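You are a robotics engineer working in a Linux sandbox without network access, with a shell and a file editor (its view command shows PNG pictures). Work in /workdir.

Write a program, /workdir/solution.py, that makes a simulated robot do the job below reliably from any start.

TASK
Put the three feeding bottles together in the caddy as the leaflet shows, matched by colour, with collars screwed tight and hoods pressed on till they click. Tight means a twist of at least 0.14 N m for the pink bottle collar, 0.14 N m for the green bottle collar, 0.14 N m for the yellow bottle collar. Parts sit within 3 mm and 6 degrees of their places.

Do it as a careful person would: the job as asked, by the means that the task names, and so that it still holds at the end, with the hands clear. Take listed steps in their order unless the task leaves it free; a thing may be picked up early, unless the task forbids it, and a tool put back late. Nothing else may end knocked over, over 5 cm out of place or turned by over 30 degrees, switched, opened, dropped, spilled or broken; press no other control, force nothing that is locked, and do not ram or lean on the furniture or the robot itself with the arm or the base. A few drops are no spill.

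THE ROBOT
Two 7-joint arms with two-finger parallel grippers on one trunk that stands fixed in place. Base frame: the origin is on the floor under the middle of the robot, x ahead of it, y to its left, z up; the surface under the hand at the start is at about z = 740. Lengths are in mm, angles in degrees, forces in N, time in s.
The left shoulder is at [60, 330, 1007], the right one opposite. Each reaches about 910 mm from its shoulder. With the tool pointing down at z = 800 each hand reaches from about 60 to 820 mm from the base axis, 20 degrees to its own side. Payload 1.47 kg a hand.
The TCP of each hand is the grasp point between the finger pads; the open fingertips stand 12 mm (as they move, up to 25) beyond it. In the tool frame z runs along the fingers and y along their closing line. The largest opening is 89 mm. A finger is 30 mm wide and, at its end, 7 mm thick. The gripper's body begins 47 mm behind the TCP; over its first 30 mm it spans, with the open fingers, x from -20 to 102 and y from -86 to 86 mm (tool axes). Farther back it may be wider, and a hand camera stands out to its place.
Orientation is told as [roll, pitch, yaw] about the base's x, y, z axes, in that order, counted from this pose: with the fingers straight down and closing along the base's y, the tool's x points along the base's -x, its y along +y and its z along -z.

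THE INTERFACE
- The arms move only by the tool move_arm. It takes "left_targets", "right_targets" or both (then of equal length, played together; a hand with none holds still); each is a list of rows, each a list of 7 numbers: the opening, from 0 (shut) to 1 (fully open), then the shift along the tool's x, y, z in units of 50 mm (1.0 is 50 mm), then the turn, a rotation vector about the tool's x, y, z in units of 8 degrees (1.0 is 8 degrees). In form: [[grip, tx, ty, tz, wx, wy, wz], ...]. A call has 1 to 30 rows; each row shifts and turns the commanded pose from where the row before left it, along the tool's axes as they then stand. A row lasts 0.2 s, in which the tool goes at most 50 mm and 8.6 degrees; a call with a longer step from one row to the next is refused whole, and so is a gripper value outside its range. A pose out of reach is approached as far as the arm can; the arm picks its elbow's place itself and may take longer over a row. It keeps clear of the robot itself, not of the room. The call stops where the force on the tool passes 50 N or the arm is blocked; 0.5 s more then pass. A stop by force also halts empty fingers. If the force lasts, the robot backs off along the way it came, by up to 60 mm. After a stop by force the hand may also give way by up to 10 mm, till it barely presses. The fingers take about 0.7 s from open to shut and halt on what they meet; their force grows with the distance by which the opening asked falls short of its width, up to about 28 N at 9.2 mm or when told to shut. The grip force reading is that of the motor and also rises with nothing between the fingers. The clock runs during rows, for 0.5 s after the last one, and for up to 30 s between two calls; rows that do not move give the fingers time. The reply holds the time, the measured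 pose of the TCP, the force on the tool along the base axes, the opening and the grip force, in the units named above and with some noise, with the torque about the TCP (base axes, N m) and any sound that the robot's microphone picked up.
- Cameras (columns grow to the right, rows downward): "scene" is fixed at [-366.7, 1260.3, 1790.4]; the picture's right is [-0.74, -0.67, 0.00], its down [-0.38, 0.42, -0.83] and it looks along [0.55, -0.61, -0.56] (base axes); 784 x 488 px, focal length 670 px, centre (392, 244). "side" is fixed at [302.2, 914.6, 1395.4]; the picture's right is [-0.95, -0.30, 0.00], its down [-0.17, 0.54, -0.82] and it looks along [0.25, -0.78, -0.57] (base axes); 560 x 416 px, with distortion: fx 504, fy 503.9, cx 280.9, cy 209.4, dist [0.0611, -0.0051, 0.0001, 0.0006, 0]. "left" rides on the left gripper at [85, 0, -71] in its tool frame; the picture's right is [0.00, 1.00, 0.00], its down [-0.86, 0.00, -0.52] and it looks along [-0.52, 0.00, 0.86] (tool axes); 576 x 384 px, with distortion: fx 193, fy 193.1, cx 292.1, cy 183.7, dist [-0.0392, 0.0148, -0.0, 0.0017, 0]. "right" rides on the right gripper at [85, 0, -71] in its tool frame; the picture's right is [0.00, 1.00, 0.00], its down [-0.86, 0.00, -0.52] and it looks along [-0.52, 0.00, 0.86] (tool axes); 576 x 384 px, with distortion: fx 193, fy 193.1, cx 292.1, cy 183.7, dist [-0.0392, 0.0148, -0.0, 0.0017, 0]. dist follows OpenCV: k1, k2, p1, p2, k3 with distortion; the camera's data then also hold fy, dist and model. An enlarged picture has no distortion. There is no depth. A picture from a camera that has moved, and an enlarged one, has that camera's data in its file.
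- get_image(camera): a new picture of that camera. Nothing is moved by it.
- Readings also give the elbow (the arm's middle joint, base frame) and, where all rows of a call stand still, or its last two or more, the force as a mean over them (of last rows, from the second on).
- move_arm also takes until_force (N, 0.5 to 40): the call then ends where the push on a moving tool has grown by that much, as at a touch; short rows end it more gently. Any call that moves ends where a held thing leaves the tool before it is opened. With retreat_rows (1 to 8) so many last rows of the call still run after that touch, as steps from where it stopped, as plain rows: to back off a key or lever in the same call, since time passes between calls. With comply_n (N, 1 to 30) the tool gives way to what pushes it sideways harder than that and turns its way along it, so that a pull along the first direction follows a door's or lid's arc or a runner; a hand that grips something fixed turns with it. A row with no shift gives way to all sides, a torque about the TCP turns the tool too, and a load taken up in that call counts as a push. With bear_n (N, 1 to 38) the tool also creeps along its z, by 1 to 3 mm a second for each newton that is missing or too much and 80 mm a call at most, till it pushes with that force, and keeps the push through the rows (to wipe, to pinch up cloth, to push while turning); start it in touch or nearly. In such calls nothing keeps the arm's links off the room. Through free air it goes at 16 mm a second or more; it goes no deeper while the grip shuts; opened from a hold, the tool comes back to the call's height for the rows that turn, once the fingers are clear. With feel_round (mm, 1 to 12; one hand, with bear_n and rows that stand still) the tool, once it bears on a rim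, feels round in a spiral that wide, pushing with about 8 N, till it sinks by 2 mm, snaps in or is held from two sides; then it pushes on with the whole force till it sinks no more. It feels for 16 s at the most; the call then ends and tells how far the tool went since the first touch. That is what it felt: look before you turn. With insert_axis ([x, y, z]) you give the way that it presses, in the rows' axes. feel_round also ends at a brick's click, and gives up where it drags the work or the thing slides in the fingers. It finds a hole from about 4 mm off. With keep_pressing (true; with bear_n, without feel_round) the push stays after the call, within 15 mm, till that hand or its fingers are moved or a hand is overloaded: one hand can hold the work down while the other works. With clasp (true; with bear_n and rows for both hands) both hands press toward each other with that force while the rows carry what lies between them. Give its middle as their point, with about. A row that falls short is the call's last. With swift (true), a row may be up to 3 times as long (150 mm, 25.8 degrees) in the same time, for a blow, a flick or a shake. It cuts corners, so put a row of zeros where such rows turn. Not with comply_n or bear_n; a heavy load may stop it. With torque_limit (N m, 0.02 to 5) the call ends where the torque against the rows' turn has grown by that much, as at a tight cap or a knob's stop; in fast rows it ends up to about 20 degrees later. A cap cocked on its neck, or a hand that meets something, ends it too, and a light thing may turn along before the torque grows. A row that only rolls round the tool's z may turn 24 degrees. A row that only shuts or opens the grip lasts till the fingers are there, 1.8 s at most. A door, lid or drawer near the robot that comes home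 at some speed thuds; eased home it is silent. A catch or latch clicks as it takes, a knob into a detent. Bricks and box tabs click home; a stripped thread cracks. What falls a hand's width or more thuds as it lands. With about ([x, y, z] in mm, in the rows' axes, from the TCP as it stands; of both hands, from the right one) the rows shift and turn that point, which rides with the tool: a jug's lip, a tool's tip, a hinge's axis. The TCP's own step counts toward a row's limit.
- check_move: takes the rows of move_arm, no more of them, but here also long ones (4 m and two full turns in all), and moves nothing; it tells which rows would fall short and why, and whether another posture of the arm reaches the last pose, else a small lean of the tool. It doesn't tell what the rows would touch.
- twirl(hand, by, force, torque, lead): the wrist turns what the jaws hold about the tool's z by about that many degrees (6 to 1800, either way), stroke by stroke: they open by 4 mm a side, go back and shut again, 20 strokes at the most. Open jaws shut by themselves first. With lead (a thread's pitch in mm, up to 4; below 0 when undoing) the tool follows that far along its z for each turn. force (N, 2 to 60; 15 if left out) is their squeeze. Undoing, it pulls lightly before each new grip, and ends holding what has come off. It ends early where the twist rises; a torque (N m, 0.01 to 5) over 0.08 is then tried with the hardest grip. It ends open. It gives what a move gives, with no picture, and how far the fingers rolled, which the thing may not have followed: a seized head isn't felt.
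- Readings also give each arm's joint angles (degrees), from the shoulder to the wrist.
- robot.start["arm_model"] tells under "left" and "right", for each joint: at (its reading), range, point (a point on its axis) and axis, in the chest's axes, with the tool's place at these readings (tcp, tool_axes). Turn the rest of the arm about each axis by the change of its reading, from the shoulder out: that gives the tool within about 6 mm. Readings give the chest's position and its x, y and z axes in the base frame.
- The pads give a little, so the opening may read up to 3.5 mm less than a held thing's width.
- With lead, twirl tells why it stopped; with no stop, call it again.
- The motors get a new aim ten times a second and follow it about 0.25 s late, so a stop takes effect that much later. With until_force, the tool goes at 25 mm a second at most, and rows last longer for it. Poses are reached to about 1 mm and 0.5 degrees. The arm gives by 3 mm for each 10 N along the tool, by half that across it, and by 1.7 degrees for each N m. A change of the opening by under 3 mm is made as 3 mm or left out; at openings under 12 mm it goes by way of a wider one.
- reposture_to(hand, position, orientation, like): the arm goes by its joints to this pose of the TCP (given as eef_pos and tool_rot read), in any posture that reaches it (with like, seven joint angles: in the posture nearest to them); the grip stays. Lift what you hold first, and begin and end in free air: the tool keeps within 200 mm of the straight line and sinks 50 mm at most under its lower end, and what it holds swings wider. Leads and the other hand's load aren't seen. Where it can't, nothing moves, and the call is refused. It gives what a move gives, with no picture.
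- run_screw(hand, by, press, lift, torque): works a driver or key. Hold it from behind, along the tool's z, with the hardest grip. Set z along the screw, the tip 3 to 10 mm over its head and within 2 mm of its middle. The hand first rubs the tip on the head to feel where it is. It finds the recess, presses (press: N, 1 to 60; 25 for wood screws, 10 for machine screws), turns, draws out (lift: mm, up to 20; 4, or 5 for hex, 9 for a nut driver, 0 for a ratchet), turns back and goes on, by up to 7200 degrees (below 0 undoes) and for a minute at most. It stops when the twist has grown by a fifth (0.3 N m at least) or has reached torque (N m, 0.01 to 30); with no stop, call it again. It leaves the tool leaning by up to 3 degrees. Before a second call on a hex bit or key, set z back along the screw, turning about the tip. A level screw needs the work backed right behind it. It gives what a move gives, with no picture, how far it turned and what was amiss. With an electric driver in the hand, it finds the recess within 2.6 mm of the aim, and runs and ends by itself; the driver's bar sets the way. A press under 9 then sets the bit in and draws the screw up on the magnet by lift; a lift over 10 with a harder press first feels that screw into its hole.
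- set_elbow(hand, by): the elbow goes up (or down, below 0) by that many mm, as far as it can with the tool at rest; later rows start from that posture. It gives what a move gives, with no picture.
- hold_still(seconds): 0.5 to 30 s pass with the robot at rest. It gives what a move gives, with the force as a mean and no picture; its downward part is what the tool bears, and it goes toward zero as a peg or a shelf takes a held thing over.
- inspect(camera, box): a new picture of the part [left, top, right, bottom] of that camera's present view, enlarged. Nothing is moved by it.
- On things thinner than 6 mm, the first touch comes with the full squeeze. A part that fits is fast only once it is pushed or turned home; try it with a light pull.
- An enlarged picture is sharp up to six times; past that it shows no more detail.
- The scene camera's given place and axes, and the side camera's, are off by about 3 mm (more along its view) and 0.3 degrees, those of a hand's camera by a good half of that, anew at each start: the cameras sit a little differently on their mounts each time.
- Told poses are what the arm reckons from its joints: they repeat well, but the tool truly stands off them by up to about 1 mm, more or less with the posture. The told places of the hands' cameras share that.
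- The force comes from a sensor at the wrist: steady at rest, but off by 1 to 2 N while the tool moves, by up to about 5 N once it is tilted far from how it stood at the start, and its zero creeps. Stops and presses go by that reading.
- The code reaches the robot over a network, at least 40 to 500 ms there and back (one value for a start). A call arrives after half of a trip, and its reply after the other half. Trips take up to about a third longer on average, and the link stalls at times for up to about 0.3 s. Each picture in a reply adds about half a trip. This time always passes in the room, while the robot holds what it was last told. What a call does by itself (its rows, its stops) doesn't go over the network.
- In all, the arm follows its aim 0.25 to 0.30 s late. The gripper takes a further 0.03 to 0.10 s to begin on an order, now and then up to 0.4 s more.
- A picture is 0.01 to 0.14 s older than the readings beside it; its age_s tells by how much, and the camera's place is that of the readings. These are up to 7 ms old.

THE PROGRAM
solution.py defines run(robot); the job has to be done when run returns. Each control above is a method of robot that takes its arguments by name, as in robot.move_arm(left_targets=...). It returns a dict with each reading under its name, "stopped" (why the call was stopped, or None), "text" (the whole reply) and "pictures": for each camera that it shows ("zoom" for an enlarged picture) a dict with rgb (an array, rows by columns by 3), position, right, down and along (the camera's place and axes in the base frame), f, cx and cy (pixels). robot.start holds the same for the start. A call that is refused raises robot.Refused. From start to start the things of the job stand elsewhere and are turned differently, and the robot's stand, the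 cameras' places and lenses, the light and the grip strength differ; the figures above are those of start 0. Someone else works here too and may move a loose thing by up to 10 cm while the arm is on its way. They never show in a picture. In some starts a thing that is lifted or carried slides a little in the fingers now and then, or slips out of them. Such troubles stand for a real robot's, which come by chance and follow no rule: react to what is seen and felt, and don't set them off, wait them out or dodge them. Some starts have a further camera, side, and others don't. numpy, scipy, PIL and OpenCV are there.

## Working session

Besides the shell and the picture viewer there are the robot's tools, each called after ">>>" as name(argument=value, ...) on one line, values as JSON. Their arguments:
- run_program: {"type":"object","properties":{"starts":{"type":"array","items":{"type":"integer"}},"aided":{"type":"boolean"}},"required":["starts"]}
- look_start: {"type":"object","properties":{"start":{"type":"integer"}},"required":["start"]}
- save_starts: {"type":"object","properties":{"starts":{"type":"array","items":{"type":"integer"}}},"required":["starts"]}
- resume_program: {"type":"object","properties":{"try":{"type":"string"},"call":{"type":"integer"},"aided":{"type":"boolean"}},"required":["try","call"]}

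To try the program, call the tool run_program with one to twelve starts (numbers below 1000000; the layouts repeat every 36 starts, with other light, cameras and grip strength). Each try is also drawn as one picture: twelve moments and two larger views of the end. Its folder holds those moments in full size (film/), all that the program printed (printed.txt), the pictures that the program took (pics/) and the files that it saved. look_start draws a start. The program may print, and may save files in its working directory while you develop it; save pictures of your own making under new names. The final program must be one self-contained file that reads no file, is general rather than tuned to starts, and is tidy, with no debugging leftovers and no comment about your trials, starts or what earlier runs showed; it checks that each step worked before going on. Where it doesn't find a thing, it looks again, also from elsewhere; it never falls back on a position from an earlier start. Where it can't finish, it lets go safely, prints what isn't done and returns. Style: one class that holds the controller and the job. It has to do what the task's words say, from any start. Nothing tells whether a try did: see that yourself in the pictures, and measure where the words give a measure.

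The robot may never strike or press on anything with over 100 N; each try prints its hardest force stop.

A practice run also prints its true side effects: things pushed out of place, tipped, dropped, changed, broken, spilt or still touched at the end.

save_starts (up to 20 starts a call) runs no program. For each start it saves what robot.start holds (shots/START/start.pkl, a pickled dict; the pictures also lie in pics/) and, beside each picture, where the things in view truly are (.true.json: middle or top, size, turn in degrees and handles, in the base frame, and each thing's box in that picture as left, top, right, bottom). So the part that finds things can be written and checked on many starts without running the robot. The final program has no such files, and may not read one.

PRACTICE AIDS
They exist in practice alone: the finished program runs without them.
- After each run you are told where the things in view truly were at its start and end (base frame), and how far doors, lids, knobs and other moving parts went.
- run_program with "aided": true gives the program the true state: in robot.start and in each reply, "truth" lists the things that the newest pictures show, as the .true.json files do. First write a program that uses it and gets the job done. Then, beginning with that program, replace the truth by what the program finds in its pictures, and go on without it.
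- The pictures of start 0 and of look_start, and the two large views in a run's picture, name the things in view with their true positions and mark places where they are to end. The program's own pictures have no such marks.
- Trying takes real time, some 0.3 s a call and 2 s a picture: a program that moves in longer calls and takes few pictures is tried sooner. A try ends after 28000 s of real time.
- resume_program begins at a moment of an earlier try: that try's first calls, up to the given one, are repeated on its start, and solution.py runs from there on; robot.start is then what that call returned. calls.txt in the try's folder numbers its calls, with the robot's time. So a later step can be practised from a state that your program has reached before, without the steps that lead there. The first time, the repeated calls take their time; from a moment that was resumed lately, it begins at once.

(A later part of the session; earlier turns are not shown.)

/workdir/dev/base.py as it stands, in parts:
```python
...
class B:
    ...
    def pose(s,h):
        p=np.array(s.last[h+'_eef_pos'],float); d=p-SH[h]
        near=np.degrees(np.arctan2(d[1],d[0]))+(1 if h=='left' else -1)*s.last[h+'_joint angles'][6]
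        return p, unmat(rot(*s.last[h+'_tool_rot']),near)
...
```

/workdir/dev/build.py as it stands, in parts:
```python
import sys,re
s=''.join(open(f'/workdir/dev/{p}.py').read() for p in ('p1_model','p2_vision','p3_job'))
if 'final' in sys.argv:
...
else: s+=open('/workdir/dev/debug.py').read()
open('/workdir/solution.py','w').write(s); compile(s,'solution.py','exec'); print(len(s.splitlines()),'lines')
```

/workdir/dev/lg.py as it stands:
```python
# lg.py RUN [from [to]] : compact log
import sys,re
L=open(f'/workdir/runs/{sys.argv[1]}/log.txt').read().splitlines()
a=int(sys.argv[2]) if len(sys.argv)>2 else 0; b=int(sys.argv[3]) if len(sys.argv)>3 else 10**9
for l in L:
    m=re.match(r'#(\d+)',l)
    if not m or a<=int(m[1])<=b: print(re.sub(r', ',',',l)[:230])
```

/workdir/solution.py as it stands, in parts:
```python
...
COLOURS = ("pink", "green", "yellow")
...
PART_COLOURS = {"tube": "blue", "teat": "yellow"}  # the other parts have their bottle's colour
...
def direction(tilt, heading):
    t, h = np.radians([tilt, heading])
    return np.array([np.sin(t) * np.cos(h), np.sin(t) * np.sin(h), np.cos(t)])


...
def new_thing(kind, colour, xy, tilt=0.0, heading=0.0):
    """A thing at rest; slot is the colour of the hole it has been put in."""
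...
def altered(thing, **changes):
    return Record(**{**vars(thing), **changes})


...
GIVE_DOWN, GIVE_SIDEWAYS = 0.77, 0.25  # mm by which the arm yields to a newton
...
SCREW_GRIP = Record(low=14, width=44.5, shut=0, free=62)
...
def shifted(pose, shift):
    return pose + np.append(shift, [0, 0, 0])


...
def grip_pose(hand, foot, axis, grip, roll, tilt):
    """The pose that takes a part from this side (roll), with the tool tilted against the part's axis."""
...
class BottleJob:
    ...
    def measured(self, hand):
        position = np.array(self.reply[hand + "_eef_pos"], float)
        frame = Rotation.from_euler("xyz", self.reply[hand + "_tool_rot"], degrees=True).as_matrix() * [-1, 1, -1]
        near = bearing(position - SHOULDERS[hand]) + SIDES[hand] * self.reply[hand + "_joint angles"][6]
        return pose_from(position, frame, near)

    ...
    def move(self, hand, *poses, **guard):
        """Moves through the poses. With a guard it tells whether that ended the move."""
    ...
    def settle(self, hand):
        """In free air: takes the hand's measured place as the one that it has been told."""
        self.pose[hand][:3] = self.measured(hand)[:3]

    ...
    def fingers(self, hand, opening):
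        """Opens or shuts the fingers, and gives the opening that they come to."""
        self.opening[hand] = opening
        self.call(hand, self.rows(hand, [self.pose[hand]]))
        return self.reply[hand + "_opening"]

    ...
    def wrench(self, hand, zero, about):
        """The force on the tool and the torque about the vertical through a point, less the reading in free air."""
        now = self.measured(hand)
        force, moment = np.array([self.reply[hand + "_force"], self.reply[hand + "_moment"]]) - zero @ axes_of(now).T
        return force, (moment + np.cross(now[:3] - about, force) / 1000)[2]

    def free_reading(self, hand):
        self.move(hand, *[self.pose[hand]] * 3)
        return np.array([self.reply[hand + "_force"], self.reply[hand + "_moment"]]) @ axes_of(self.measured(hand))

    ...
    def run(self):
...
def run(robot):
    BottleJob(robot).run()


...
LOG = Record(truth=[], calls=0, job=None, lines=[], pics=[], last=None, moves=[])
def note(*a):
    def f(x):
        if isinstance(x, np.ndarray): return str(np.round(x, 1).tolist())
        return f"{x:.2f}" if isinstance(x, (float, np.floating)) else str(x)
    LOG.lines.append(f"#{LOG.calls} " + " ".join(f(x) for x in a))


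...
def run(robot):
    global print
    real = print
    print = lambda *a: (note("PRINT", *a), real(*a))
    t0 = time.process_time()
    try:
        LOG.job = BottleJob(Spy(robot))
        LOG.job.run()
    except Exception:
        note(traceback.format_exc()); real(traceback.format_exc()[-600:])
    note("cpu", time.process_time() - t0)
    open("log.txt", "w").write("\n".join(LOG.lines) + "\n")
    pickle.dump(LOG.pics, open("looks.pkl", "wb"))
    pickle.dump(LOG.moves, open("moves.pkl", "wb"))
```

```bash
cd /workdir; python dev/lg.py 016_start1 136 470 | grep -v "review\|check \| grasp " | head -230
```

```text
#136 PLAN teat green right 0 0.00 [564.3,-197.4,740.0] [0.0,0.0,14.7] [0.0,0.0,35.7]
#142 width 25.20 8.10 [0.5,0.0,0.1]
#143    >> ['stopped in row 2 (right hand): the held thing left the tool; the commanded pose is now the measured one']
#143 LOST teat foot [566.3,-196.0,805.8] from [565.6,-196.1,770.7] t 223.30
#143 PRINT Setback: a part has slipped out of the fingers
#166 SURVEY t 261.00 9 of 9 []
#167 PLAN teat green right 0 0.00 [564.1,-198.2,740.0] [0.0,0.0,14.7] [0.0,0.0,35.7]
#174 width 25.50 4.20 [0.4,1.7,0.8]
#175    >> ['stopped in row 3 (right hand): the held thing left the tool; the commanded pose is now the measured one']
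#175 LOST teat foot [565.1,-195.4,826.9] from [566.2,-196.0,770.8] t 277.20
#175 PRINT Setback: a part has slipped out of the fingers
#197 SURVEY t 309.60 9 of 9 []
#198 PLAN teat green right 0 0.00 [564.2,-198.3,740.0] [0.0,0.0,14.6] [0.0,0.0,35.7]
#204 width 25.90 3.00 [0.6,-0.0,-0.1]
#207   held teat dz 0.73 0.85 912 o 25.90 ERR [0.6,0.2,0.3] 0
#207   target tube blue [578.2,43.1,817.0] 0.92 723 ERR [0.2,0.1,0.2] 0
#212   held teat dz 0.42 0.84 918 o 25.90 ERR [1.1,0.7,0.8] 0
#213 touch True [0.5,1.3,-0.3] [-0.1,0.8,0.2]
#216   placed teat yellow [577.9,43.8,869.5] 0.94 977 ERR [-0.1,-0.2,0.5] 0
#217 PLAN teat pink right 8 4.00 [729.1,-386.8,740.0] [8.0,-0.7,-4.9] [7.1,3.7,27.8]
#222 PRINT Setback: a teat is not where it was
#244 SURVEY t 381.20 8 of 8 []
#245 PLAN teat pink right 15 10.40 [782.0,-406.4,740.0] [14.9,-1.6,-6.0] [13.3,7.0,27.8]
#252 width 24.80 2.60 [0.2,0.6,-1.1]
#255   held teat dz 0.95 0.86 850 o 24.80 ERR [1.1,0.5,-1.0] 0
#255   target tube blue [589.0,-50.8,817.0] 0.94 837 ERR [-0.0,0.2,0.2] 0
#258   held teat dz 1.23 0.83 876 o 24.80 ERR [0.6,0.3,-0.3] 0
#259 touch True [0.6,0.3,-1.0] [-0.1,0.8,0.2]
#262   placed teat yellow [588.8,-51.1,869.5] 0.93 926 ERR [-0.2,-0.1,0.5] 0
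#263 PLAN teat yellow left 22 14.85 [756.7,12.0,740.0] [20.0,-9.1,-24.5] [20.6,-7.7,-20.6]
#270 width 25.50 3.40 [-0.7,-0.2,-0.4]
#273   held teat dz 0.54 0.85 845 o 25.50 ERR [0.1,-0.4,-0.5] 0
#273   target tube blue [568.7,138.0,817.0] 0.95 1111 ERR [-0.3,-0.0,0.2] 0
#278   held teat dz 0.44 0.83 828 o 25.50 ERR [-0.3,-0.2,-0.1] 0
#279 touch True [0.5,0.3,9.7] [0.2,0.1,-0.2]
#282   placed teat yellow [567.8,138.3,869.5] 0.94 924 ERR [-0.2,0.3,0.5] 0
#283 PLAN collar green right 0 0.00 [502.6,-396.8,740.0] [0.0,-0.0,-8.6] [0.0,0.0,35.7]
#291 width 50.70 27.70 [1.3,2.1,-0.3]
#294   held collar dz 0.29 0.77 1465 o 50.70 ERR [0.1,2.9,-1.1] 0
#294   target bottle green [579.4,44.5,746.0] 0.71 558 ERR [0.4,0.5,0.5] 0
#299   held collar dz 0.82 0.85 1463 o 50.70 ERR [0.4,1.4,0.1] 0
#300 touch True [-0.2,-0.6,8.8] [-0.2,0.7,-0.4]
#303 touch True [1.8,-0.7,9.5] [-0.3,0.7,-0.2]
#306 touch True [0.6,1.8,6.1] [-0.2,0.7,-0.3]
#309 touch True [0.0,1.1,0.2] [0.4,0.9,-1.0]
#312   placed collar green [578.5,45.2,861.0] 0.92 740 ERR [0.5,1.2,0.0] 0
#312 screw right 0 185.79 -114.21
#314   work collar green [578.7,45.4,861.0] 0.92 748 ERR [0.7,1.4,0.0] 0
#319 stroke 44.80 0.00
#320    turn 0.00 [-1.3,-2.4,14.1] 0.01 [0.0,0.0,-10.0] -0.38
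#321    turn 75.00 [-2.5,-1.5,12.2] 0.04 [-0.3,-0.6,-9.2] -0.46
#322    turn 150.00 [-2.5,-0.3,13.0] 0.03 [-0.9,-1.0,-9.8] -0.53
#323    turn 225.00 [-1.6,0.7,12.8] 0.01 [-1.6,-1.0,-9.8] -1.41
#324    turn 300.00 [1.0,1.4,11.4] 0.01 [-2.0,-0.9,-9.9] -1.68
#331 stroke 44.80 300.00
#332    turn 300.00 [-0.9,-1.9,14.6] -0.00 [0.0,0.0,-10.0] 0.82
#333    turn 375.00 [-2.0,-0.6,12.7] 0.01 [-0.2,-0.5,-8.8] 0.74
#334    turn 450.00 [-1.5,0.3,13.2] 0.00 [-0.7,-0.6,-9.0] 0.37
#335    turn 525.00 [-1.3,0.8,13.6] 0.01 [-1.1,-0.5,-8.9] 0.09
#336    turn 600.00 [-0.1,0.5,11.7] 0.00 [-1.4,-0.3,-8.4] 0.32
#343 stroke 44.80 600.00
#344    turn 600.00 [-2.3,-2.0,12.3] 0.03 [0.0,0.0,-10.0] -0.88
#345    turn 675.00 [-2.0,0.0,13.0] 0.00 [-0.6,-0.5,-10.5] -1.36
#346    turn 750.00 [-1.7,0.8,12.5] 0.04 [-1.1,-0.5,-10.6] -1.48
#347    turn 825.00 [-0.9,0.0,12.6] 0.05 [-1.5,-0.3,-10.9] -1.98
#348    turn 900.00 [-1.6,-1.3,12.5] 0.11 [-1.7,-0.3,-11.3] -2.08
#355 stroke 44.80 900.00
#356    turn 900.00 [-3.1,-4.5,24.4] 0.05 [0.0,0.0,-20.0] -1.78
#357    turn 922.50 [-2.9,-5.4,26.3] 0.46 [-0.8,-1.1,-21.2] -2.68
#361 PLAN collar pink right 0 0.00 [500.5,-209.4,740.0] [0.0,0.0,15.3] [0.0,0.0,27.8]
#368 width 49.60 27.50 [1.0,1.3,0.1]
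#371   held collar dz 0.13 0.75 1505 o 49.60 ERR [0.6,1.3,0.4] 0
#371   target bottle pink [589.9,-49.4,746.0] 0.69 556 ERR [0.9,0.6,0.5] 0
#374   held collar dz 2.95 0.82 1505 o 49.20 ERR [1.5,0.4,-2.0] 0
#375 touch True [-0.0,0.1,-1.9] [-0.6,0.5,0.3]
#378   placed collar pink [589.2,-49.9,861.0] 0.92 722 ERR [0.2,0.1,0.0] 0
#378 screw right 0 177.91 -122.09
#380   work collar pink [589.1,-49.8,861.0] 0.92 725 ERR [0.1,0.2,0.0] 0
#385 stroke 43.70 0.00
#386    turn 0.00 [-2.3,-1.6,13.3] -0.01 [0.0,0.0,-10.0] -0.28
#387    turn 75.00 [-3.2,-1.6,13.9] 0.02 [-0.6,-0.4,-9.8] -0.86
#388    turn 150.00 [-2.2,0.5,12.2] 0.03 [-1.4,-0.8,-9.1] -0.93
#389    turn 225.00 [-1.0,1.4,14.2] 0.01 [-1.9,-0.7,-9.7] -1.11
#390    turn 300.00 [0.9,0.9,11.7] 0.01 [-2.2,-0.3,-8.8] -1.28
#397 stroke 43.70 300.00
#398    turn 300.00 [-2.4,-0.4,13.2] -0.01 [0.0,0.0,-10.0] -0.08
#399    turn 375.00 [-2.0,0.8,12.3] 0.01 [-0.6,-0.1,-9.9] -0.86
#400    turn 450.00 [-1.4,1.4,13.3] 0.01 [-1.1,0.1,-10.4] -1.03
#401    turn 525.00 [-0.1,1.0,13.9] 0.00 [-1.4,0.4,-10.2] -1.31
#402    turn 600.00 [0.2,-0.1,12.0] 0.02 [-1.5,0.7,-9.5] -1.18
#409 stroke 43.70 600.00
#410    turn 600.00 [-2.7,-1.3,13.5] -0.02 [0.0,0.0,-10.0] -0.08
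#411    turn 675.00 [-2.2,0.5,12.1] 0.01 [-0.7,-0.3,-9.6] -0.86
#412    turn 750.00 [-1.4,1.5,13.1] 0.05 [-1.2,-0.2,-10.3] -1.08
#413    turn 825.00 [-0.4,1.7,13.8] 0.04 [-1.6,0.2,-10.2] -1.48
#414    turn 900.00 [0.8,0.9,12.2] 0.03 [-1.7,0.6,-9.6] -1.48
#421 stroke 43.70 900.00
#422    turn 900.00 [-2.5,-0.4,13.6] -0.02 [0.0,0.0,-10.0] 0.02
#423    turn 975.00 [-3.2,0.0,12.4] 0.07 [-0.6,-0.1,-9.5] -0.48
#424    turn 1050.00 [-2.6,1.0,12.8] 0.07 [-1.4,-0.1,-10.0] -0.68
#425    turn 1125.00 [0.1,1.1,12.6] 0.06 [-2.1,0.2,-10.2] -0.78
#426    turn 1200.00 [0.1,0.9,12.6] 0.05 [-2.0,0.4,-10.5] -0.88
#433 stroke 43.70 1200.00
#434    turn 1200.00 [-2.8,-1.5,13.6] -0.01 [0.0,0.0,-10.0] 0.32
#435    turn 1275.00 [-2.3,0.6,12.0] 0.04 [-0.7,-0.4,-9.5] -0.18
#436    turn 1350.00 [-1.4,1.1,13.8] 0.12 [-1.3,-0.2,-10.3] -0.38
#437    turn 1350.00 [-5.5,-0.2,25.7] 0.07 [-1.6,0.1,-19.7] -2.18
#438    turn 1372.50 [-2.7,0.9,24.9] 0.09 [-3.0,0.0,-20.0] -2.28
#439    turn 1372.50 [-4.5,0.8,30.8] 0.01 [-3.7,0.2,-24.7] -2.38
#440    turn 1395.00 [-2.9,-0.1,32.3] 0.11 [-4.8,0.4,-24.8] -2.28
#441    turn 1417.50 [-1.9,0.0,35.4] 0.15 [-5.5,0.4,-27.7] -2.38
#442    turn 1440.00 [-0.3,-1.1,36.5] 0.14 [-6.0,0.4,-28.1] -2.58
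#443    turn 1462.50 [-0.7,-0.2,35.3] 0.11 [-6.1,0.1,-27.7] -2.58
#444    turn 1485.00 [-0.3,-0.8,36.1] 0.17 [-6.3,0.1,-28.3] -2.68
#445    turn 1500.00 [-1.4,-0.4,35.9] 0.11 [-6.3,-0.1,-28.2] -2.58
#447 PRINT Setback: the collar of the pink bottle does not get tight
#469 SURVEY t 830.60 4 of 4 []
#469 screw right 0 177.90 -122.10
```

```bash
cd /workdir && python dev/lg.py 016_start21 40 330 | grep -v "check "; grep -h -A1 LOST runs/016*/log.txt | grep -v "^--\|PRINT"; python dev/lg.py 016_start4 20 110 | grep -v "check "
```

```text
#54 SURVEY t 78.80 15 of 15 []
#55 PLAN bottle pink left 0 0.00 [592.1,424.9,740.0] [0.0,0.0,10.1] [0.0,-0.0,-26.6]
#57   review bottle pink [593.6,423.3,740.0] 0.68 399 ERR [-0.4,0.3,0.5] 0
#60   grasp bottle pink [593.8,423.5,740.0] 0.76 627 ERR [-0.2,0.5,0.5] 0
#61 width 52.40 27.90 [0.7,-0.2,-0.0]
#64   held bottle dz -0.13 0.76 627 o 52.40 ERR [-0.0,0.2,-0.4] 0
#64   target ring pink [526.3,98.3,770.0] 0.85 788 ERR [-0.3,0.3,0.0] 0
#68   held bottle dz -0.41 0.74 618 o 52.40 ERR [0.2,-0.5,-0.1] 0
#69 touch True [0.0,-0.8,0.1] [-0.2,0.0,0.4]
#72   placed bottle pink [526.4,97.6,746.0] 0.74 387 ERR [0.4,-0.4,0.5] 0
#73 PLAN bottle green left 8 4.00 [688.9,120.2,740.0] [7.6,-2.5,-18.4] [6.5,-4.6,-35.1]
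#75   review bottle green [689.1,116.5,740.0] 0.67 528 ERR [0.1,-1.5,0.5] 0
#78   grasp bottle green [689.1,117.8,740.0] 0.74 472 ERR [0.1,-0.2,0.5] 0
#80 width 53.20 27.50 [0.1,2.2,0.0]
#83   held bottle dz -0.63 0.72 469 o 53.20 ERR [-0.1,-0.6,-0.2] 0
#83   target ring green [525.6,3.2,770.0] 0.86 717 ERR [0.6,0.2,0.0] 0
#88   held bottle dz -0.68 0.73 456 o 53.20 ERR [-0.1,0.1,-0.3] 0
#89 touch True [-0.1,-0.2,0.1] [-0.1,0.2,0.7]
#92   placed bottle green [525.6,3.2,746.0] 0.73 298 ERR [0.6,0.2,0.5] 0
#93 PLAN bottle yellow left 46 42.12 [823.0,297.3,740.0] [31.1,-33.9,-47.5] [45.9,2.2,2.8]
#95   review bottle yellow [822.1,296.8,740.0] 0.70 473 ERR [0.1,-0.2,0.5] 0
#98   grasp bottle yellow [822.1,296.8,740.0] 0.00 0 ERR [0.1,-0.2,0.5] 0
#99 width 52.40 27.20 [-0.2,-0.5,0.0]
#102   held bottle dz 0.00 0.00 0 o 52.40 ERR [0.7,0.5,0.2] 0
#102   target ring yellow [524.8,-91.9,770.0] 0.83 988 ERR [1.4,0.1,0.0] 0
#107   held bottle dz 0.00 0.00 0 o 52.40 ERR [0.7,0.0,-0.3] 0
#108 touch True [0.5,0.0,-0.0] [0.2,-0.3,1.1]
#111   placed bottle yellow [524.8,-91.9,746.0] 0.00 0 ERR [-0.2,0.1,0.5] 0
#112 PLAN tube pink right 0 0.00 [554.5,-388.1,740.0] [0.0,-0.0,-6.7] [0.0,0.0,42.6]
#115   review tube blue [553.9,-387.0,740.0] 0.91 1138 ERR [0.9,1.0,0.2] 0
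#118   grasp tube blue [553.4,-387.0,740.0] 0.91 1139 ERR [0.4,1.0,0.2] 0
#120 width 17.60 27.60 [-1.0,-0.3,0.8]
#123   held tube dz -1.21 0.81 819 o 17.60 ERR [-0.7,1.1,-0.1] 0
#123   target bottle pink [526.4,99.4,746.0] 0.73 534 ERR [0.4,1.4,0.5] 0
#126   held tube dz -1.30 0.74 830 o 17.60 ERR [-0.4,0.4,-0.5] 0
#127 touch True [0.9,0.3,-0.2] [0.3,-0.2,0.4]
#130   placed tube blue [526.7,99.8,817.0] 0.95 977 ERR [-0.3,1.8,0.2] 0
#131 PLAN tube green right 0 0.03 [408.6,-344.7,740.0] [0.0,-0.0,-2.4] [0.0,0.0,35.6]
#133   review teat yellow [606.8,-304.2,740.0] 0.00 0 ERR [0.8,-0.2,0.0] 0
#133   review tube blue [408.4,-344.1,740.0] 0.91 1144 ERR [1.4,0.9,0.2] 0
#136   grasp tube blue [344.4,-292.4,740.0] 0.00 0 ERR [-81.6,15.6,20.2] 73
#136 PRINT Setback: a tube is not where it was
#158 SURVEY t 218.70 11 of 11 [('tube','blue',np.float64(0.86),[413.0,-337.0,744.0],73)]
#159 PLAN tube green right 0 0.45 [588.5,-168.9,740.0] [0.0,0.0,1.9] [0.0,0.0,35.6]
#161   review tube blue [587.8,-168.0,740.0] 0.87 1135 ERR [0.8,1.0,0.2] 0
#164   grasp tube blue [587.3,-168.3,740.0] 0.88 1139 ERR [0.3,0.7,0.2] 0
#165 width 18.00 27.70 [-0.7,-0.0,0.3]
#168   held tube dz -1.21 0.77 815 o 18.00 ERR [0.3,1.0,0.4] 1
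#168   target bottle green [525.5,4.9,746.0] 0.67 506 ERR [0.5,1.9,0.5] 0
#171   held tube dz -1.30 0.71 825 o 17.60 ERR [-0.5,0.5,0.1] 0
#172 touch True [1.4,0.1,0.2] [0.0,-0.4,0.3]
#175   placed tube blue [525.9,5.1,817.0] 0.94 976 ERR [-0.1,1.1,0.2] 0
#177 PLAN tube yellow right 64 45.93 [413.0,-336.7,743.8] [18.5,-22.6,51.2] [57.0,29.2,27.1]
#179   review tube blue [412.0,-335.0,743.8] 0.90 1165 ERR [0.8,1.2,0.5] 73
#182   grasp tube blue [405.3,-329.1,743.8] 0.95 1194 ERR [-1.1,4.0,0.5] 73
#184 width 18.00 28.10 [5.4,-2.7,1.0]
#187   held tube dz 12.34 0.73 860 o 18.00 ERR [-7.5,-6.2,5.0] 10
#187   target bottle yellow [525.0,-90.6,746.0] 0.41 54 ERR [-0.0,1.4,0.5] 0
#192   held tube dz 27.34 0.73 728 o 17.60 ERR [-18.8,-8.7,-6.6] 34
#193 touch True [-0.3,0.6,8.8] [-0.3,0.0,-0.2]
#196 touch True [0.2,0.1,8.5] [-0.3,-0.3,-0.4]
#199 touch True [0.8,1.4,8.9] [-0.5,-0.3,0.4]
#202 touch True [-1.0,1.3,8.4] [-0.3,-0.3,0.6]
#205 touch True [-1.1,0.0,7.7] [-0.4,-0.3,0.6]
#208 touch True [-0.9,-1.9,7.4] [-0.2,-0.3,0.2]
#211 touch True [1.6,-1.5,8.3] [-0.7,-0.2,0.4]
#214 touch True [2.9,-0.3,9.3] [-0.5,-0.4,0.7]
#217 touch True [2.2,1.8,9.4] [-0.3,-0.2,0.4]
#220 touch True [0.4,3.3,8.8] [-0.4,0.0,0.0]
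#223 touch True [-1.8,2.1,7.5] [-0.7,-0.3,0.6]
#226 touch True [-2.5,1.7,7.1] [-0.3,-0.4,0.7]
#229 touch True [-2.6,-0.9,6.5] [-0.2,0.0,0.1]
#232 touch True [-1.0,-2.7,6.5] [-0.5,0.3,0.4]
#235 touch True [0.9,-3.4,7.5] [-0.5,-0.1,0.1]
#238 touch True [2.5,-2.6,7.8] [-0.3,-0.1,0.1]
#238 PRINT Setback: the tube does not go in
#265 SURVEY t 345.60 10 of 10 [('tube','blue',np.float64(0.82),[433.0,-352.0,744.0],73)]
#266 PLAN tube yellow left 55 26.75 [433.1,-352.1,743.8] [12.9,-18.4,-194.5] [40.7,-37.0,-42.2]
#268   review tube blue [432.1,-351.8,743.8] 0.91 1189 ERR [0.2,0.2,0.5] 73
#271   grasp tube blue [432.7,-339.2,743.8] 0.90 1215 ERR [-1.0,4.2,0.5] 73
#273 width 18.80 27.80 [-4.5,-10.2,0.2]
#276   held tube dz 1.93 0.83 922 o 18.80 ERR [1.0,4.2,5.3] 8
#276   target bottle yellow [548.5,-93.6,746.0] 0.58 782 ERR [0.5,-0.6,0.5] 0
#276 PRINT Setback: a bottle is not where it was
#277    >> ['heard: thud','stopped in row 25 (left hand): the held thing left the tool; the commanded pose is now the measured one']
#277 LOST tube foot [425.5,-360.2,916.9] from [357.1,-333.8,777.7] t 375.90
#277 PRINT Setback: a part has slipped out of the fingers
#299 SURVEY t 407.90 10 of 10 [('tube','blue',np.float64(0.8),[500.0,-344.0,744.0],73)]
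#300 PLAN tube yellow right 73 26.53 [500.3,-343.5,743.8] [-0.0,-0.0,65.0] [65.0,33.3,27.1]
#302   review tube blue [501.2,-343.2,743.8] 0.88 1128 ERR [0.6,1.1,0.5] 73
#305   grasp tube blue [498.5,-341.1,743.8] 0.94 1197 ERR [0.0,2.2,0.5] 73
#307 width 18.00 28.10 [2.5,-1.3,0.2]
#310   held tube dz -1.46 0.79 963 o 18.00 ERR [0.4,-1.4,1.9] 4
#310   target bottle yellow [529.2,-86.7,746.0] 0.00 0 ERR [-18.8,6.3,0.5] 0
#310 PRINT Setback: a bottle is not where it was
#143 LOST teat foot [566.3, -196.0, 805.8] from [565.6, -196.1, 770.7] t 223.30
#175 LOST teat foot [565.1, -195.4, 826.9] from [566.2, -196.0, 770.8] t 277.20
#32 LOST bottle foot [577.0, 348.6, 889.8] from [602.6, 477.5, 827.4] t 53.10
#277 LOST tube foot [425.5, -360.2, 916.9] from [357.1, -333.8, 777.7] t 375.90
#31 LOST bottle foot [761.6, 170.7, 888.0] from [765.0, 170.3, 830.5] t 54.60
#21 mount right [-1.0,-1.3,-2.4] 0.84
#22 rack 0.67 [700.0,-122.0,0.0] 0
#22 leaf 0.52 [858.0,70.0,0.0] -4
#22 rings 0.61 [580.0,98.0,0.0] 270.00
#22 SURVEY t 33.60 15 of 15 []
#23 PLAN bottle green left 15 9.93 [762.2,170.7,740.0] [14.6,-3.3,-12.8] [13.7,-6.1,-24.0]
#25   review teat yellow [794.0,-5.5,740.0] 0.00 0 ERR [0.0,-1.5,0.0] 0
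#25   review bottle green [761.6,171.3,740.0] 0.70 433 ERR [-0.4,0.3,0.5] 0
#28   grasp bottle green [762.1,170.9,740.0] 0.72 312 ERR [0.1,-0.1,0.5] 0
#30 width 53.20 27.40 [0.9,-0.9,-0.5]
#31    >> ['heard: thud','stopped in row 4 (left hand): the held thing left the tool; the commanded pose is now the measured one']
#31 LOST bottle foot [761.6,170.7,888.0] from [765.0,170.3,830.5] t 54.60
#31 PRINT Setback: a part has slipped out of the fingers
#52 SURVEY t 80.60 15 of 15 [('bottle','green',np.float64(0.82),[777.0,195.0,767.0],90)]
#53 PLAN bottle pink left 22 12.72 [799.9,416.4,740.0] [21.9,2.6,6.7] [21.3,-5.6,-14.8]
#55   review hood yellow [574.4,418.1,740.0] 0.00 0 ERR [0.4,-1.9,0.0] 0
#55   review bottle pink [799.6,416.8,740.0] 0.67 348 ERR [-0.4,-1.2,0.5] 0
#58   grasp bottle pink [800.1,417.6,740.0] 0.67 175 ERR [0.1,-0.4,0.5] 0
#60 width 54.00 27.30 [0.5,1.0,0.7]
#63   held bottle dz -0.88 0.60 168 o 54.00 ERR [0.5,-0.1,-0.1] 0
#63   target ring pink [579.8,193.9,770.0] 0.86 1058 ERR [-0.2,-1.1,0.0] 0
#68   held bottle dz -0.94 0.67 165 o 54.00 ERR [0.3,-0.3,-0.4] 0
#69 touch True [0.9,0.3,0.3] [-0.6,0.5,0.9]
#72   placed bottle pink [580.3,193.6,746.0] 0.58 114 ERR [0.3,-0.4,0.5] 0
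#73 PLAN bottle yellow left 22 13.19 [798.0,300.6,740.0] [22.0,-0.9,-2.3] [18.6,-11.7,-32.2]
#75   review bottle yellow [797.8,300.8,740.0] 0.74 493 ERR [-0.2,-1.2,0.5] 0
#78   grasp bottle yellow [798.6,301.6,740.0] 0.68 180 ERR [0.6,-0.4,0.5] 0
#79 width 53.70 27.30 [0.5,0.9,0.6]
#82   held bottle dz 0.64 0.65 179 o 53.70 ERR [-0.1,-0.1,0.3] 0
#82   target ring yellow [579.9,4.2,770.0] 0.84 1065 ERR [-0.1,-0.8,0.0] 0
#87   held bottle dz -0.80 0.65 169 o 53.70 ERR [0.3,-0.2,0.5] 0
#88 touch True [0.3,-0.5,0.0] [-0.1,0.4,0.3]
#91   placed bottle yellow [579.3,3.3,746.0] 0.58 117 ERR [-0.7,-0.7,0.5] 0
#91 PRINT Setback: no bottle is in sight and within reach
```

```bash
cd /workdir && python dev/lg.py 016_start1 469 700 | grep -v "check " | head -70; python dev/looks.py 016_start21 133 136 179 182 187 192 268 271 276
```

```text
#469 SURVEY t 830.60 4 of 4 []
#469 screw right 0 177.90 -122.10
#471   work collar pink [589.8,-50.2,855.0] 0.92 717 ERR [0.8,-0.2,0.0] 0
#476 stroke 43.70 0.00
#477    turn 0.00 [-2.8,-0.6,14.5] -0.02 [0.0,0.0,-10.0] -0.08
#478    turn 75.00 [-0.9,0.3,4.4] 0.01 [-0.7,-0.1,-8.9] -5.76
#479    turn 75.00 [-3.2,-0.1,14.7] 0.01 [-0.9,-0.1,-15.5] -5.76
#480    turn 150.00 [-2.7,1.3,12.9] 0.08 [-1.7,-0.1,-14.2] -5.23
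#481    turn 225.00 [-0.2,1.9,14.2] 0.05 [-2.4,0.2,-14.3] -4.91
#482    turn 300.00 [0.1,0.7,14.3] 0.05 [-2.5,0.7,-13.3] -4.38
#489    >> ['stopped in row 1 (right hand): the held thing left the tool; the commanded pose is now the measured one']
#489 PRINT Setback: a part has slipped out of the fingers
#511 SURVEY t 920.60 4 of 4 []
#511 screw right 0 177.84 -122.16
#513   work collar pink [592.1,-49.3,858.5] 0.88 776 ERR [2.1,0.7,3.5] 0
#518 stroke 27.40 0.00
#518 PRINT Setback: the fingers have not got the collar of the pink bottle
#540 SURVEY t 972.60 4 of 4 []
#540 screw right 0 177.81 -122.19
#542   work collar pink [591.7,-49.8,858.5] 0.88 764 ERR [2.7,0.2,3.5] 0
#547 stroke 26.60 0.00
#547 PRINT Setback: the fingers have not got the collar of the pink bottle
#569 SURVEY t 1023.40 4 of 4 []
#569 screw right 0 177.79 -122.21
#571   work collar pink [592.0,-50.2,858.5] 0.88 766 ERR [2.0,-0.2,3.5] 0
#576 stroke 27.40 0.00
#576 PRINT Setback: the fingers have not got the collar of the pink bottle
#598 SURVEY t 1075.90 4 of 4 []
#598 screw right 0 177.74 -122.26
#600   work collar pink [592.6,-49.7,858.5] 0.89 783 ERR [2.6,0.3,3.5] 0
#605    >> ['stopped in row 1 (right hand): the held thing left the tool; the commanded pose is now the measured one']
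#605 PRINT Setback: a part has slipped out of the fingers
#627 SURVEY t 1130.50 4 of 4 []
#627 screw right 0 177.76 -122.24
#629   work collar pink [592.7,-49.2,858.5] 0.89 789 ERR [1.7,-0.2,3.5] 0
#634 stroke 26.60 0.00
#634 PRINT Setback: the fingers have not got the collar of the pink bottle
#656 SURVEY t 1182.80 4 of 4 []
#656 screw right 0 177.80 -122.20
#658   work collar pink [592.7,-48.8,858.5] 0.89 795 ERR [1.7,0.2,3.5] 0
#663    >> ['stopped in row 1 (right hand): the held thing left the tool; the commanded pose is now the measured one']
#663 PRINT Setback: a part has slipped out of the fingers
#685 SURVEY t 1234.40 4 of 4 []
#685 screw right 0 177.82 -122.18
#687   work collar pink [592.3,-48.3,858.5] 0.90 791 ERR [2.3,0.7,3.5] 0
#692 stroke 26.60 0.00
#692 PRINT Setback: the fingers have not got the collar of the pink bottle
#696 PRINT Not done: the collar of the pink bottle,the collar of the yellow bottle,the hood of the pink bottle,the hood of the green bottle,the hood of the yellow bottle
#696 cpu 48.76
```

View /workdir/tmp/m.png

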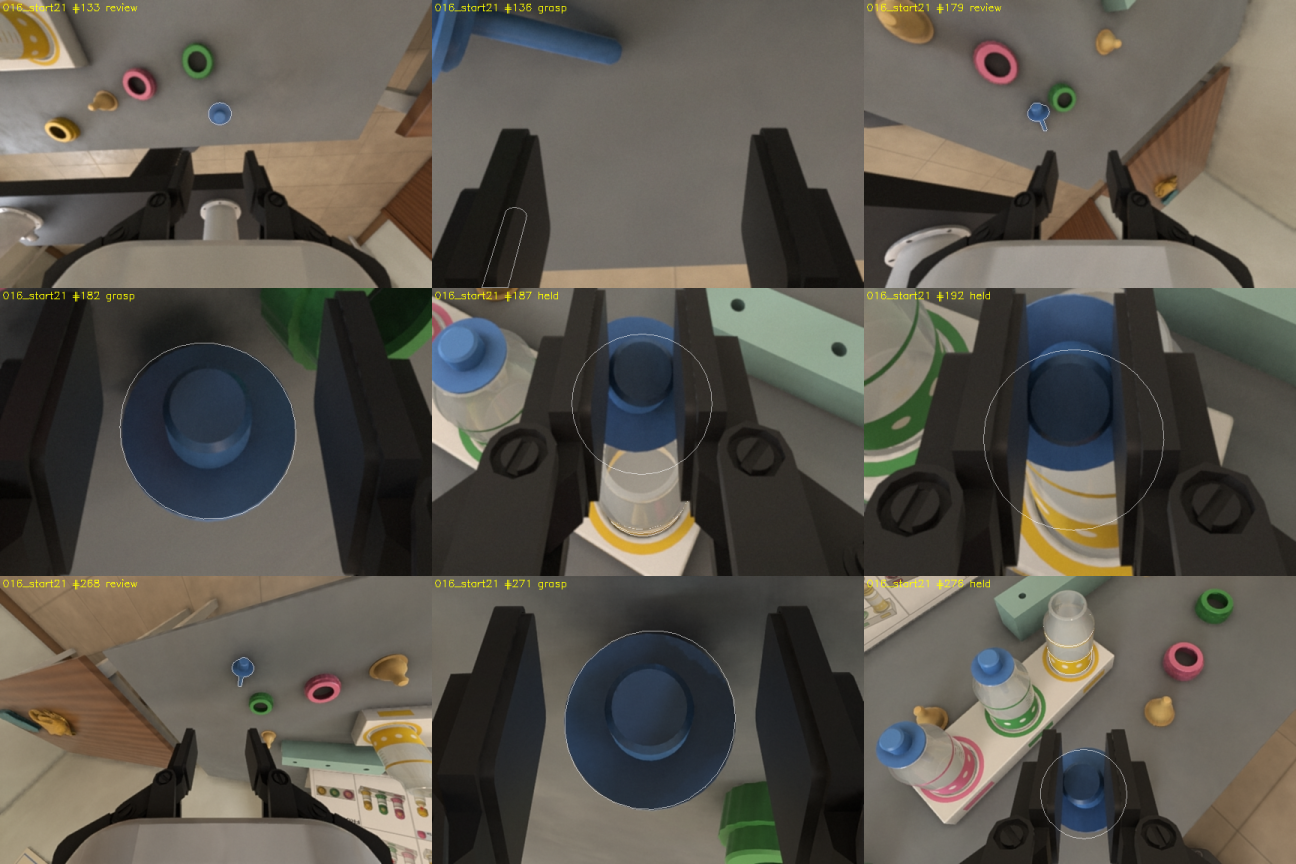

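```bash
cd /workdir
cat > dev/exp.py <<'E'
import sys
s=''.join(open(f'/workdir/dev/{p}.py').read() for p in ('p1_model','p2_vision','p3_job','debug'))
s=s.replace("LOG.job.run()","experiment(LOG.job)")+'''

def from_truth(j, truth):
    """things from the truth"""
    H = {"bottle": 121, "tube": 66.5, "teat": 42, "collar": 20, "hood": 50}
    c = [u for u in truth if "caddy" in u["name"]][0]
    j.things = [altered(new_thing("ring", k, np.array(c["centre"]) + (i - 1) * 95 * direction(90, c["yaw"])), slot=k) for i, k in enumerate(COLOURS)]
    for u in truth:
        kind = next((k for k in ("tube", "teat", "collar", "hood") if k in u["name"]), "bottle" if "feeding" in u["name"] else None)
        if not kind: continue
        t = new_thing(kind, PART_COLOURS.get(kind, u["name"].split()[0]), u["centre"]); t.score = 1
        t.foot[2] = u["centre"][2] - H[kind] / 2
        for r in j.things[:3]:
            if np.linalg.norm((r.foot - t.foot)[:2]) < 6 and t.foot[2] > 743: t.slot = r.slot
        if t.slot and kind == "tube": t.points, t.coloured = t.points[2:], t.coloured[2:]
        j.things.append(t)


def tell(j, *names, cam="scene"):
    r = j.robot.inspect(camera=cam, box=[0, 0, 500, 380])
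    for u in r["truth"]:
        if any(n in u["name"] for n in names): note("     TRUE", u["name"], u["centre"], u["yaw"], u["tilt"])
    return r["truth"]

'''+open(f'/workdir/dev/{sys.argv[1]}.py').read()
open('/workdir/solution.py','w').write(s); compile(s,'solution.py','exec')
E
cat > dev/e1.py <<'E'
def experiment(j):
    hand = "right"
    j.opening[hand] = 62
    j.pose[hand][5] = j.measured(hand)[5]
    note(j.pose[hand], j.reply["right_joint angles"])
    tr = tell(j, "pink", "caddy")
    note(str([u for u in tr if "pink bottle collar" in u["name"]]))
    c = [u for u in tr if "pink bottle collar" in u["name"]][0]["centre"]
    foot = np.array([c[0] + 0.3, c[1], 855.0]); base = np.array([foot[0], foot[1], 746.0])

    def at(roll, give=np.zeros(3), tilt=0):
        axis = direction(tilt, 96)
        return shifted(grip_pose(hand, base + axis * 109, axis, SCREW_GRIP, roll, 0), give)
    roll = j.pose[hand][5]
    j.move(hand, at(roll), at(60))
    for fz, lat, tilt in ((30, (0, 0), 0), (30, (0, 5), 0), (30, (0, -5), 0), (30, (-6, 0), 0), (30, (0, 9), 0), (30, (0, 0), 2), (30, (0, 0), 4), (30, (0, 0), 6), (44, (0, 0), 0)):
        note("COND", fz, lat, tilt)
        j.move(hand, at(60)); j.settle(hand); j.move(hand, at(60))
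        zero = j.free_reading(hand)
        j.fingers(hand, 0)
        give, force, roll = np.zeros(3), np.zeros(3), 60
        if tilt: j.move(hand, at(roll, give, tilt))
        for k in range(7):
            give += np.append((force[:2] - np.array(lat) * (k > 0)) * GIVE_SIDEWAYS, (force[2] - fz * min(1, 0.6 + 0.4 * k)) * GIVE_DOWN)
            way = [at(roll, give, tilt)]
            if k > 2:
                for _ in range(5):
                    roll -= 4; way.append(at(roll, give, tilt))
            if k == 6:
                j.move(hand, at(roll + 20, give, tilt))
            stop = j.move(hand, *way, way[-1], way[-1])
            force, torque = j.wrench(hand, zero, foot)
            if k > 1: note("  ", roll, force, torque, np.array(j.reply["right_moment"]) * 100, give)
        j.move(hand, at(roll, give * 0.5, tilt / 2), at(roll))
        j.fingers(hand, 62)
        tell(j, "pink feeding", "pink bottle collar", "caddy")
E
sed -i 's/            if k == 6:/            if False:/' dev/e1.py; python dev/exp.py e1; sed -n 444,449p runs/016_start1/calls.txt | cut -c1-150
```

```text
444 793.0 s move_arm
445 794.8 s move_arm
446 796.0 s move_arm
447 797.2 s move_arm
448 798.4 s move_arm
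449 799.8 s move_arm
```

>>> resume_program(try="runs/016_start1", call=447, aided=true)

```text
start 1: the program ran to its end; ended at 1022 s after 131 calls; force stops 0; side effects: none; picture: runs/017_start1/film.png
truly, at the start (base frame, mm): bottle caddy middle [579.0, 44.0, 755.0], turned 96.0 degrees; pink feeding bottle middle [709.0, 356.0, 800.0], turned -8.0 degrees; vent tube middle [456.0, 64.0, 773.0], turned 44.0 degrees; teat middle [730.0, -385.0, 761.0], turned 73.0 degrees; green feeding bottle middle [713.0, 168.0, 800.0], turned -112.0 degrees; vent tube middle [776.0, -126.0, 773.0], turned 58.0 degrees; teat middle [757.0, 14.0, 761.0], turned 115.0 degrees; yellow feeding bottle middle [742.0, 271.0, 800.0], turned -150.0 degrees; vent tube middle [691.0, 89.0, 773.0], turned -163.0 degrees; teat middle [565.0, -197.0, 761.0], turned -82.0 degrees; pink bottle collar middle [501.0, -209.0, 750.0], turned -177.0 degrees; pink bottle hood middle [565.0, 414.0, 765.0], turned 121.0 degrees; green bottle collar middle [503.0, -396.0, 750.0], turned -41.0 degrees; green bottle hood middle [602.0, 288.0, 765.0], turned -70.0 degrees; yellow bottle collar middle [426.0, -82.0, 750.0], turned 45.0 degrees; yellow bottle hood middle [437.0, 264.0, 765.0], turned 82.0 degrees
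truly, at the end (base frame, mm): bottle caddy middle [583.0, 46.0, 755.0], turned 96.0 degrees; pink feeding bottle middle [592.0, -49.0, 806.0], turned -70.0 degrees; vent tube middle [573.0, 140.0, 850.0], turned 55.0 degrees; teat middle [592.0, -50.0, 890.0], turned 62.0 degrees; green feeding bottle middle [582.0, 46.0, 806.0], turned 16.0 degrees; vent tube middle [592.0, -49.0, 850.0], turned 33.0 degrees; teat middle [573.0, 140.0, 890.0], turned 119.0 degrees; yellow feeding bottle middle [573.0, 141.0, 806.0], turned -166.0 degrees; vent tube middle [582.0, 46.0, 850.0], turned -14.0 degrees; teat middle [581.0, 45.0, 890.0], turned 94.0 degrees; pink bottle collar middle [592.0, -49.0, 865.0], turned 155.0 degrees; pink bottle hood middle [565.0, 414.0, 765.0], turned 121.0 degrees; green bottle collar middle [582.0, 46.0, 865.0], turned 161.0 degrees; green bottle hood middle [602.0, 288.0, 765.0], turned -70.0 degrees; yellow bottle collar middle [426.0, -82.0, 750.0], turned 45.0 degrees; yellow bottle hood middle [437.0, 264.0, 765.0], turned 82.0 degrees
```

```bash
cd /workdir && python dev/lg.py 017_start1
```

```text
#0 [589.3,-49.8,892.6,-0.2,0.1,-121.0] [-102.9,-57.4,103.6,86.7,56.3,80.6,118.3]
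#1      TRUE bottle caddy [580.0,45.0,755.0] 96.00 0
#1      TRUE pink feeding bottle [589.0,-50.0,806.0] -90.00 0
#1      TRUE pink bottle collar [589.0,-50.0,865.0] 134.00 0
#1      TRUE pink bottle hood [565.0,414.0,765.0] 121.00 0
#1 [{'name': 'pink bottle collar','centre': [589.0,-50.0,865.0],'size': [51.0,51.0,20.0],'yaw': 134.0,'tilt': 0,'foot_top_z': [855.0,875.0]}]
#2 COND 30 (0,0) 0
#9    60 [-3.4,-1.9,29.0] 0.03 [3.0,29.0,2.0] [-2.1,-0.6,-23.1]
#10    40 [-4.3,-0.8,30.5] 0.18 [-9.0,26.0,17.0] [-3.0,-1.0,-23.9]
#11    20 [-2.4,-0.2,28.5] 0.09 [-16.0,10.0,8.0] [-4.0,-1.2,-23.5]
#12    0 [-1.1,1.0,29.6] 0.10 [-15.0,1.0,9.0] [-4.6,-1.3,-24.7]
#13    -20 [-1.1,0.4,29.7] 0.10 [-41.0,11.0,9.0] [-4.9,-1.0,-25.0]
#16      TRUE bottle caddy [580.0,45.0,755.0] 96.00 0
#16      TRUE pink feeding bottle [589.0,-50.0,806.0] -170.00 0
#16      TRUE pink bottle collar [589.0,-50.0,865.0] 55.00 0
#16 COND 30 (0,5) 0
#23    60 [-4.4,0.3,29.9] 0.01 [4.0,18.0,0.0] [-2.5,-2.7,-20.3]
#24    40 [-1.7,1.4,28.4] 0.08 [0.0,-2.0,7.0] [-3.6,-3.8,-20.4]
#25    20 [-3.7,3.2,30.1] 0.12 [5.0,3.0,11.0] [-4.0,-4.7,-21.6]
#26    0 [-2.6,3.5,30.2] 0.18 [-10.0,-1.0,17.0] [-4.9,-5.2,-21.5]
#27    -20 [-2.4,4.0,29.8] 0.19 [-20.0,4.0,18.0] [-5.5,-5.6,-21.4]
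#30      TRUE bottle caddy [581.0,45.0,755.0] 96.00 0
#30      TRUE pink feeding bottle [591.0,-49.0,806.0] 111.00 0
#30      TRUE pink bottle collar [591.0,-49.0,865.0] -24.00 0
#30 COND 30 (0,-5) 0
#37    60 [-5.1,-3.5,30.7] 0.00 [-4.0,24.0,-2.0] [-2.4,1.6,-24.1]
#38    40 [-5.7,-2.9,29.9] 0.16 [-4.0,29.0,13.0] [-3.7,2.0,-23.6]
#39    20 [-3.5,-3.0,29.4] 0.17 [-29.0,8.0,14.0] [-5.1,2.5,-23.6]
#40    0 [-2.2,-2.1,28.9] 0.14 [-36.0,0.0,11.0] [-6.0,3.0,-24.1]
#41    -20 [-1.4,-2.5,30.8] 0.13 [-56.0,6.0,11.0] [-6.6,3.7,-25.0]
#44      TRUE bottle caddy [581.0,45.0,755.0] 96.00 0
#44      TRUE pink feeding bottle [590.0,-50.0,806.0] 34.00 0
#44      TRUE pink bottle collar [590.0,-50.0,865.0] -102.00 0
#44 COND 30 (-6,0) 0
#51    60 [-7.4,-0.9,30.3] 0.01 [4.0,32.0,-3.0] [0.4,-0.3,-22.4]
#52    40 [-6.6,-0.5,28.8] 0.14 [1.0,29.0,11.0] [0.1,-0.6,-22.2]
#53    20 [-6.6,-0.5,30.3] 0.20 [-11.0,21.0,17.0] [-0.0,-0.7,-23.1]
#54    0 [-6.2,-0.2,30.2] 0.16 [-23.0,22.0,13.0] [-0.2,-0.8,-22.9]
#55    -20 [-6.8,0.1,31.0] 0.11 [-31.0,30.0,8.0] [-0.3,-0.9,-22.8]
#58      TRUE bottle caddy [582.0,45.0,755.0] 96.00 0
#58      TRUE pink feeding bottle [591.0,-50.0,806.0] -49.00 0
#58      TRUE pink bottle collar [591.0,-50.0,865.0] 176.00 0
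#58 COND 30 (0,9) 0
#65    60 [-2.2,2.2,29.6] -0.00 [13.0,28.0,-2.0] [-1.9,-4.7,-24.2]
#66    40 [-1.7,4.1,29.5] 0.15 [19.0,19.0,13.0] [-2.5,-6.4,-24.5]
#67    20 [-0.2,4.5,29.2] 0.11 [3.0,1.0,9.0] [-2.9,-7.7,-24.9]
#68    0 [-1.6,5.2,30.7] 0.24 [4.0,3.0,22.0] [-3.0,-8.8,-25.5]
#69    -20 [-1.4,6.1,30.9] 0.29 [7.0,4.0,27.0] [-3.4,-9.7,-25.0]
#72      TRUE bottle caddy [582.0,45.0,755.0] 96.00 0
#72      TRUE pink feeding bottle [590.0,-50.0,806.0] -128.00 0
#72      TRUE pink bottle collar [590.0,-50.0,865.0] 96.00 0
#72 COND 30 (0,0) 2
#80    60 [-4.3,-3.3,30.2] 0.02 [4.0,31.0,1.0] [-1.6,-1.5,-21.2]
#81    40 [-5.8,-4.0,31.1] 0.64 [27.0,62.0,62.0] [-2.7,-2.3,-21.1]
#82    20 [-5.1,-2.4,28.4] 0.45 [28.0,32.0,43.0] [-4.1,-3.3,-20.2]
#83    0 [-5.0,-2.0,29.5] 0.59 [38.0,25.0,56.0] [-5.4,-3.9,-21.4]
#84    -20 [-1.2,0.2,28.6] 0.50 [29.0,5.0,49.0] [-6.6,-4.4,-21.8]
#87      TRUE bottle caddy [582.0,45.0,755.0] 96.00 0
#87      TRUE pink feeding bottle [591.0,-50.0,806.0] 160.00 0
#87      TRUE pink bottle collar [591.0,-50.0,865.0] 25.00 0
#87 COND 30 (0,0) 4
#95    60 [-3.0,-3.2,29.7] 0.03 [10.0,24.0,0.0] [-1.3,-1.3,-21.3]
#96    40 [-3.3,-2.0,29.8] 0.21 [24.0,33.0,17.0] [-2.1,-2.1,-21.5]
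#97    20 [-3.1,-1.7,29.7] 0.12 [26.0,18.0,9.0] [-2.9,-2.6,-21.7]
#98    0 [-1.9,-1.3,29.5] 0.13 [25.0,-2.0,10.0] [-3.7,-3.0,-21.9]
#99    -20 [-1.5,-2.5,29.6] 0.23 [19.0,-5.0,21.0] [-4.1,-3.4,-22.3]
#102      TRUE bottle caddy [583.0,45.0,755.0] 96.00 0
#102      TRUE pink feeding bottle [592.0,-50.0,806.0] 83.00 0
#102      TRUE pink bottle collar [592.0,-50.0,865.0] -52.00 0
#102 COND 30 (0,0) 6
#110    60 [-2.9,-3.2,30.3] 0.03 [3.0,20.0,-2.0] [-0.9,-1.5,-20.8]
#111    40 [-3.5,-3.0,29.4] 0.16 [6.0,41.0,10.0] [-1.6,-2.3,-20.5]
#112    20 [-2.7,-1.4,28.8] 0.13 [18.0,26.0,8.0] [-2.5,-3.0,-20.9]
#113    0 [-3.3,-2.1,29.7] 0.13 [12.0,18.0,7.0] [-3.2,-3.4,-21.8]
#114    -20 [-2.1,-2.4,29.0] 0.17 [12.0,11.0,12.0] [-4.0,-3.9,-22.0]
#117      TRUE bottle caddy [583.0,46.0,755.0] 96.00 0
#117      TRUE pink feeding bottle [591.0,-49.0,806.0] 10.00 0
#117      TRUE pink bottle collar [591.0,-49.0,865.0] -125.00 0
#117 COND 44 (0,0) 0
#124    60 [-4.5,-1.6,41.4] 0.02 [0.0,36.0,0.0] [-3.2,-1.2,-32.7]
#125    40 [-4.2,-0.3,44.1] 0.19 [9.0,27.0,16.0] [-4.3,-1.6,-34.7]
#126    20 [-2.1,0.2,43.7] 0.14 [-11.0,1.0,11.0] [-5.3,-1.6,-34.7]
#127    0 [-0.9,-0.2,44.0] 0.15 [-35.0,8.0,13.0] [-5.9,-1.6,-34.9]
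#128    -20 [-0.3,0.8,43.8] 0.16 [-53.0,21.0,14.0] [-6.1,-1.6,-34.9]
#131      TRUE bottle caddy [583.0,46.0,755.0] 96.00 0
#131      TRUE pink feeding bottle [592.0,-49.0,806.0] -70.00 0
#131      TRUE pink bottle collar [592.0,-49.0,865.0] 155.00 0
#131 cpu 1.05
```

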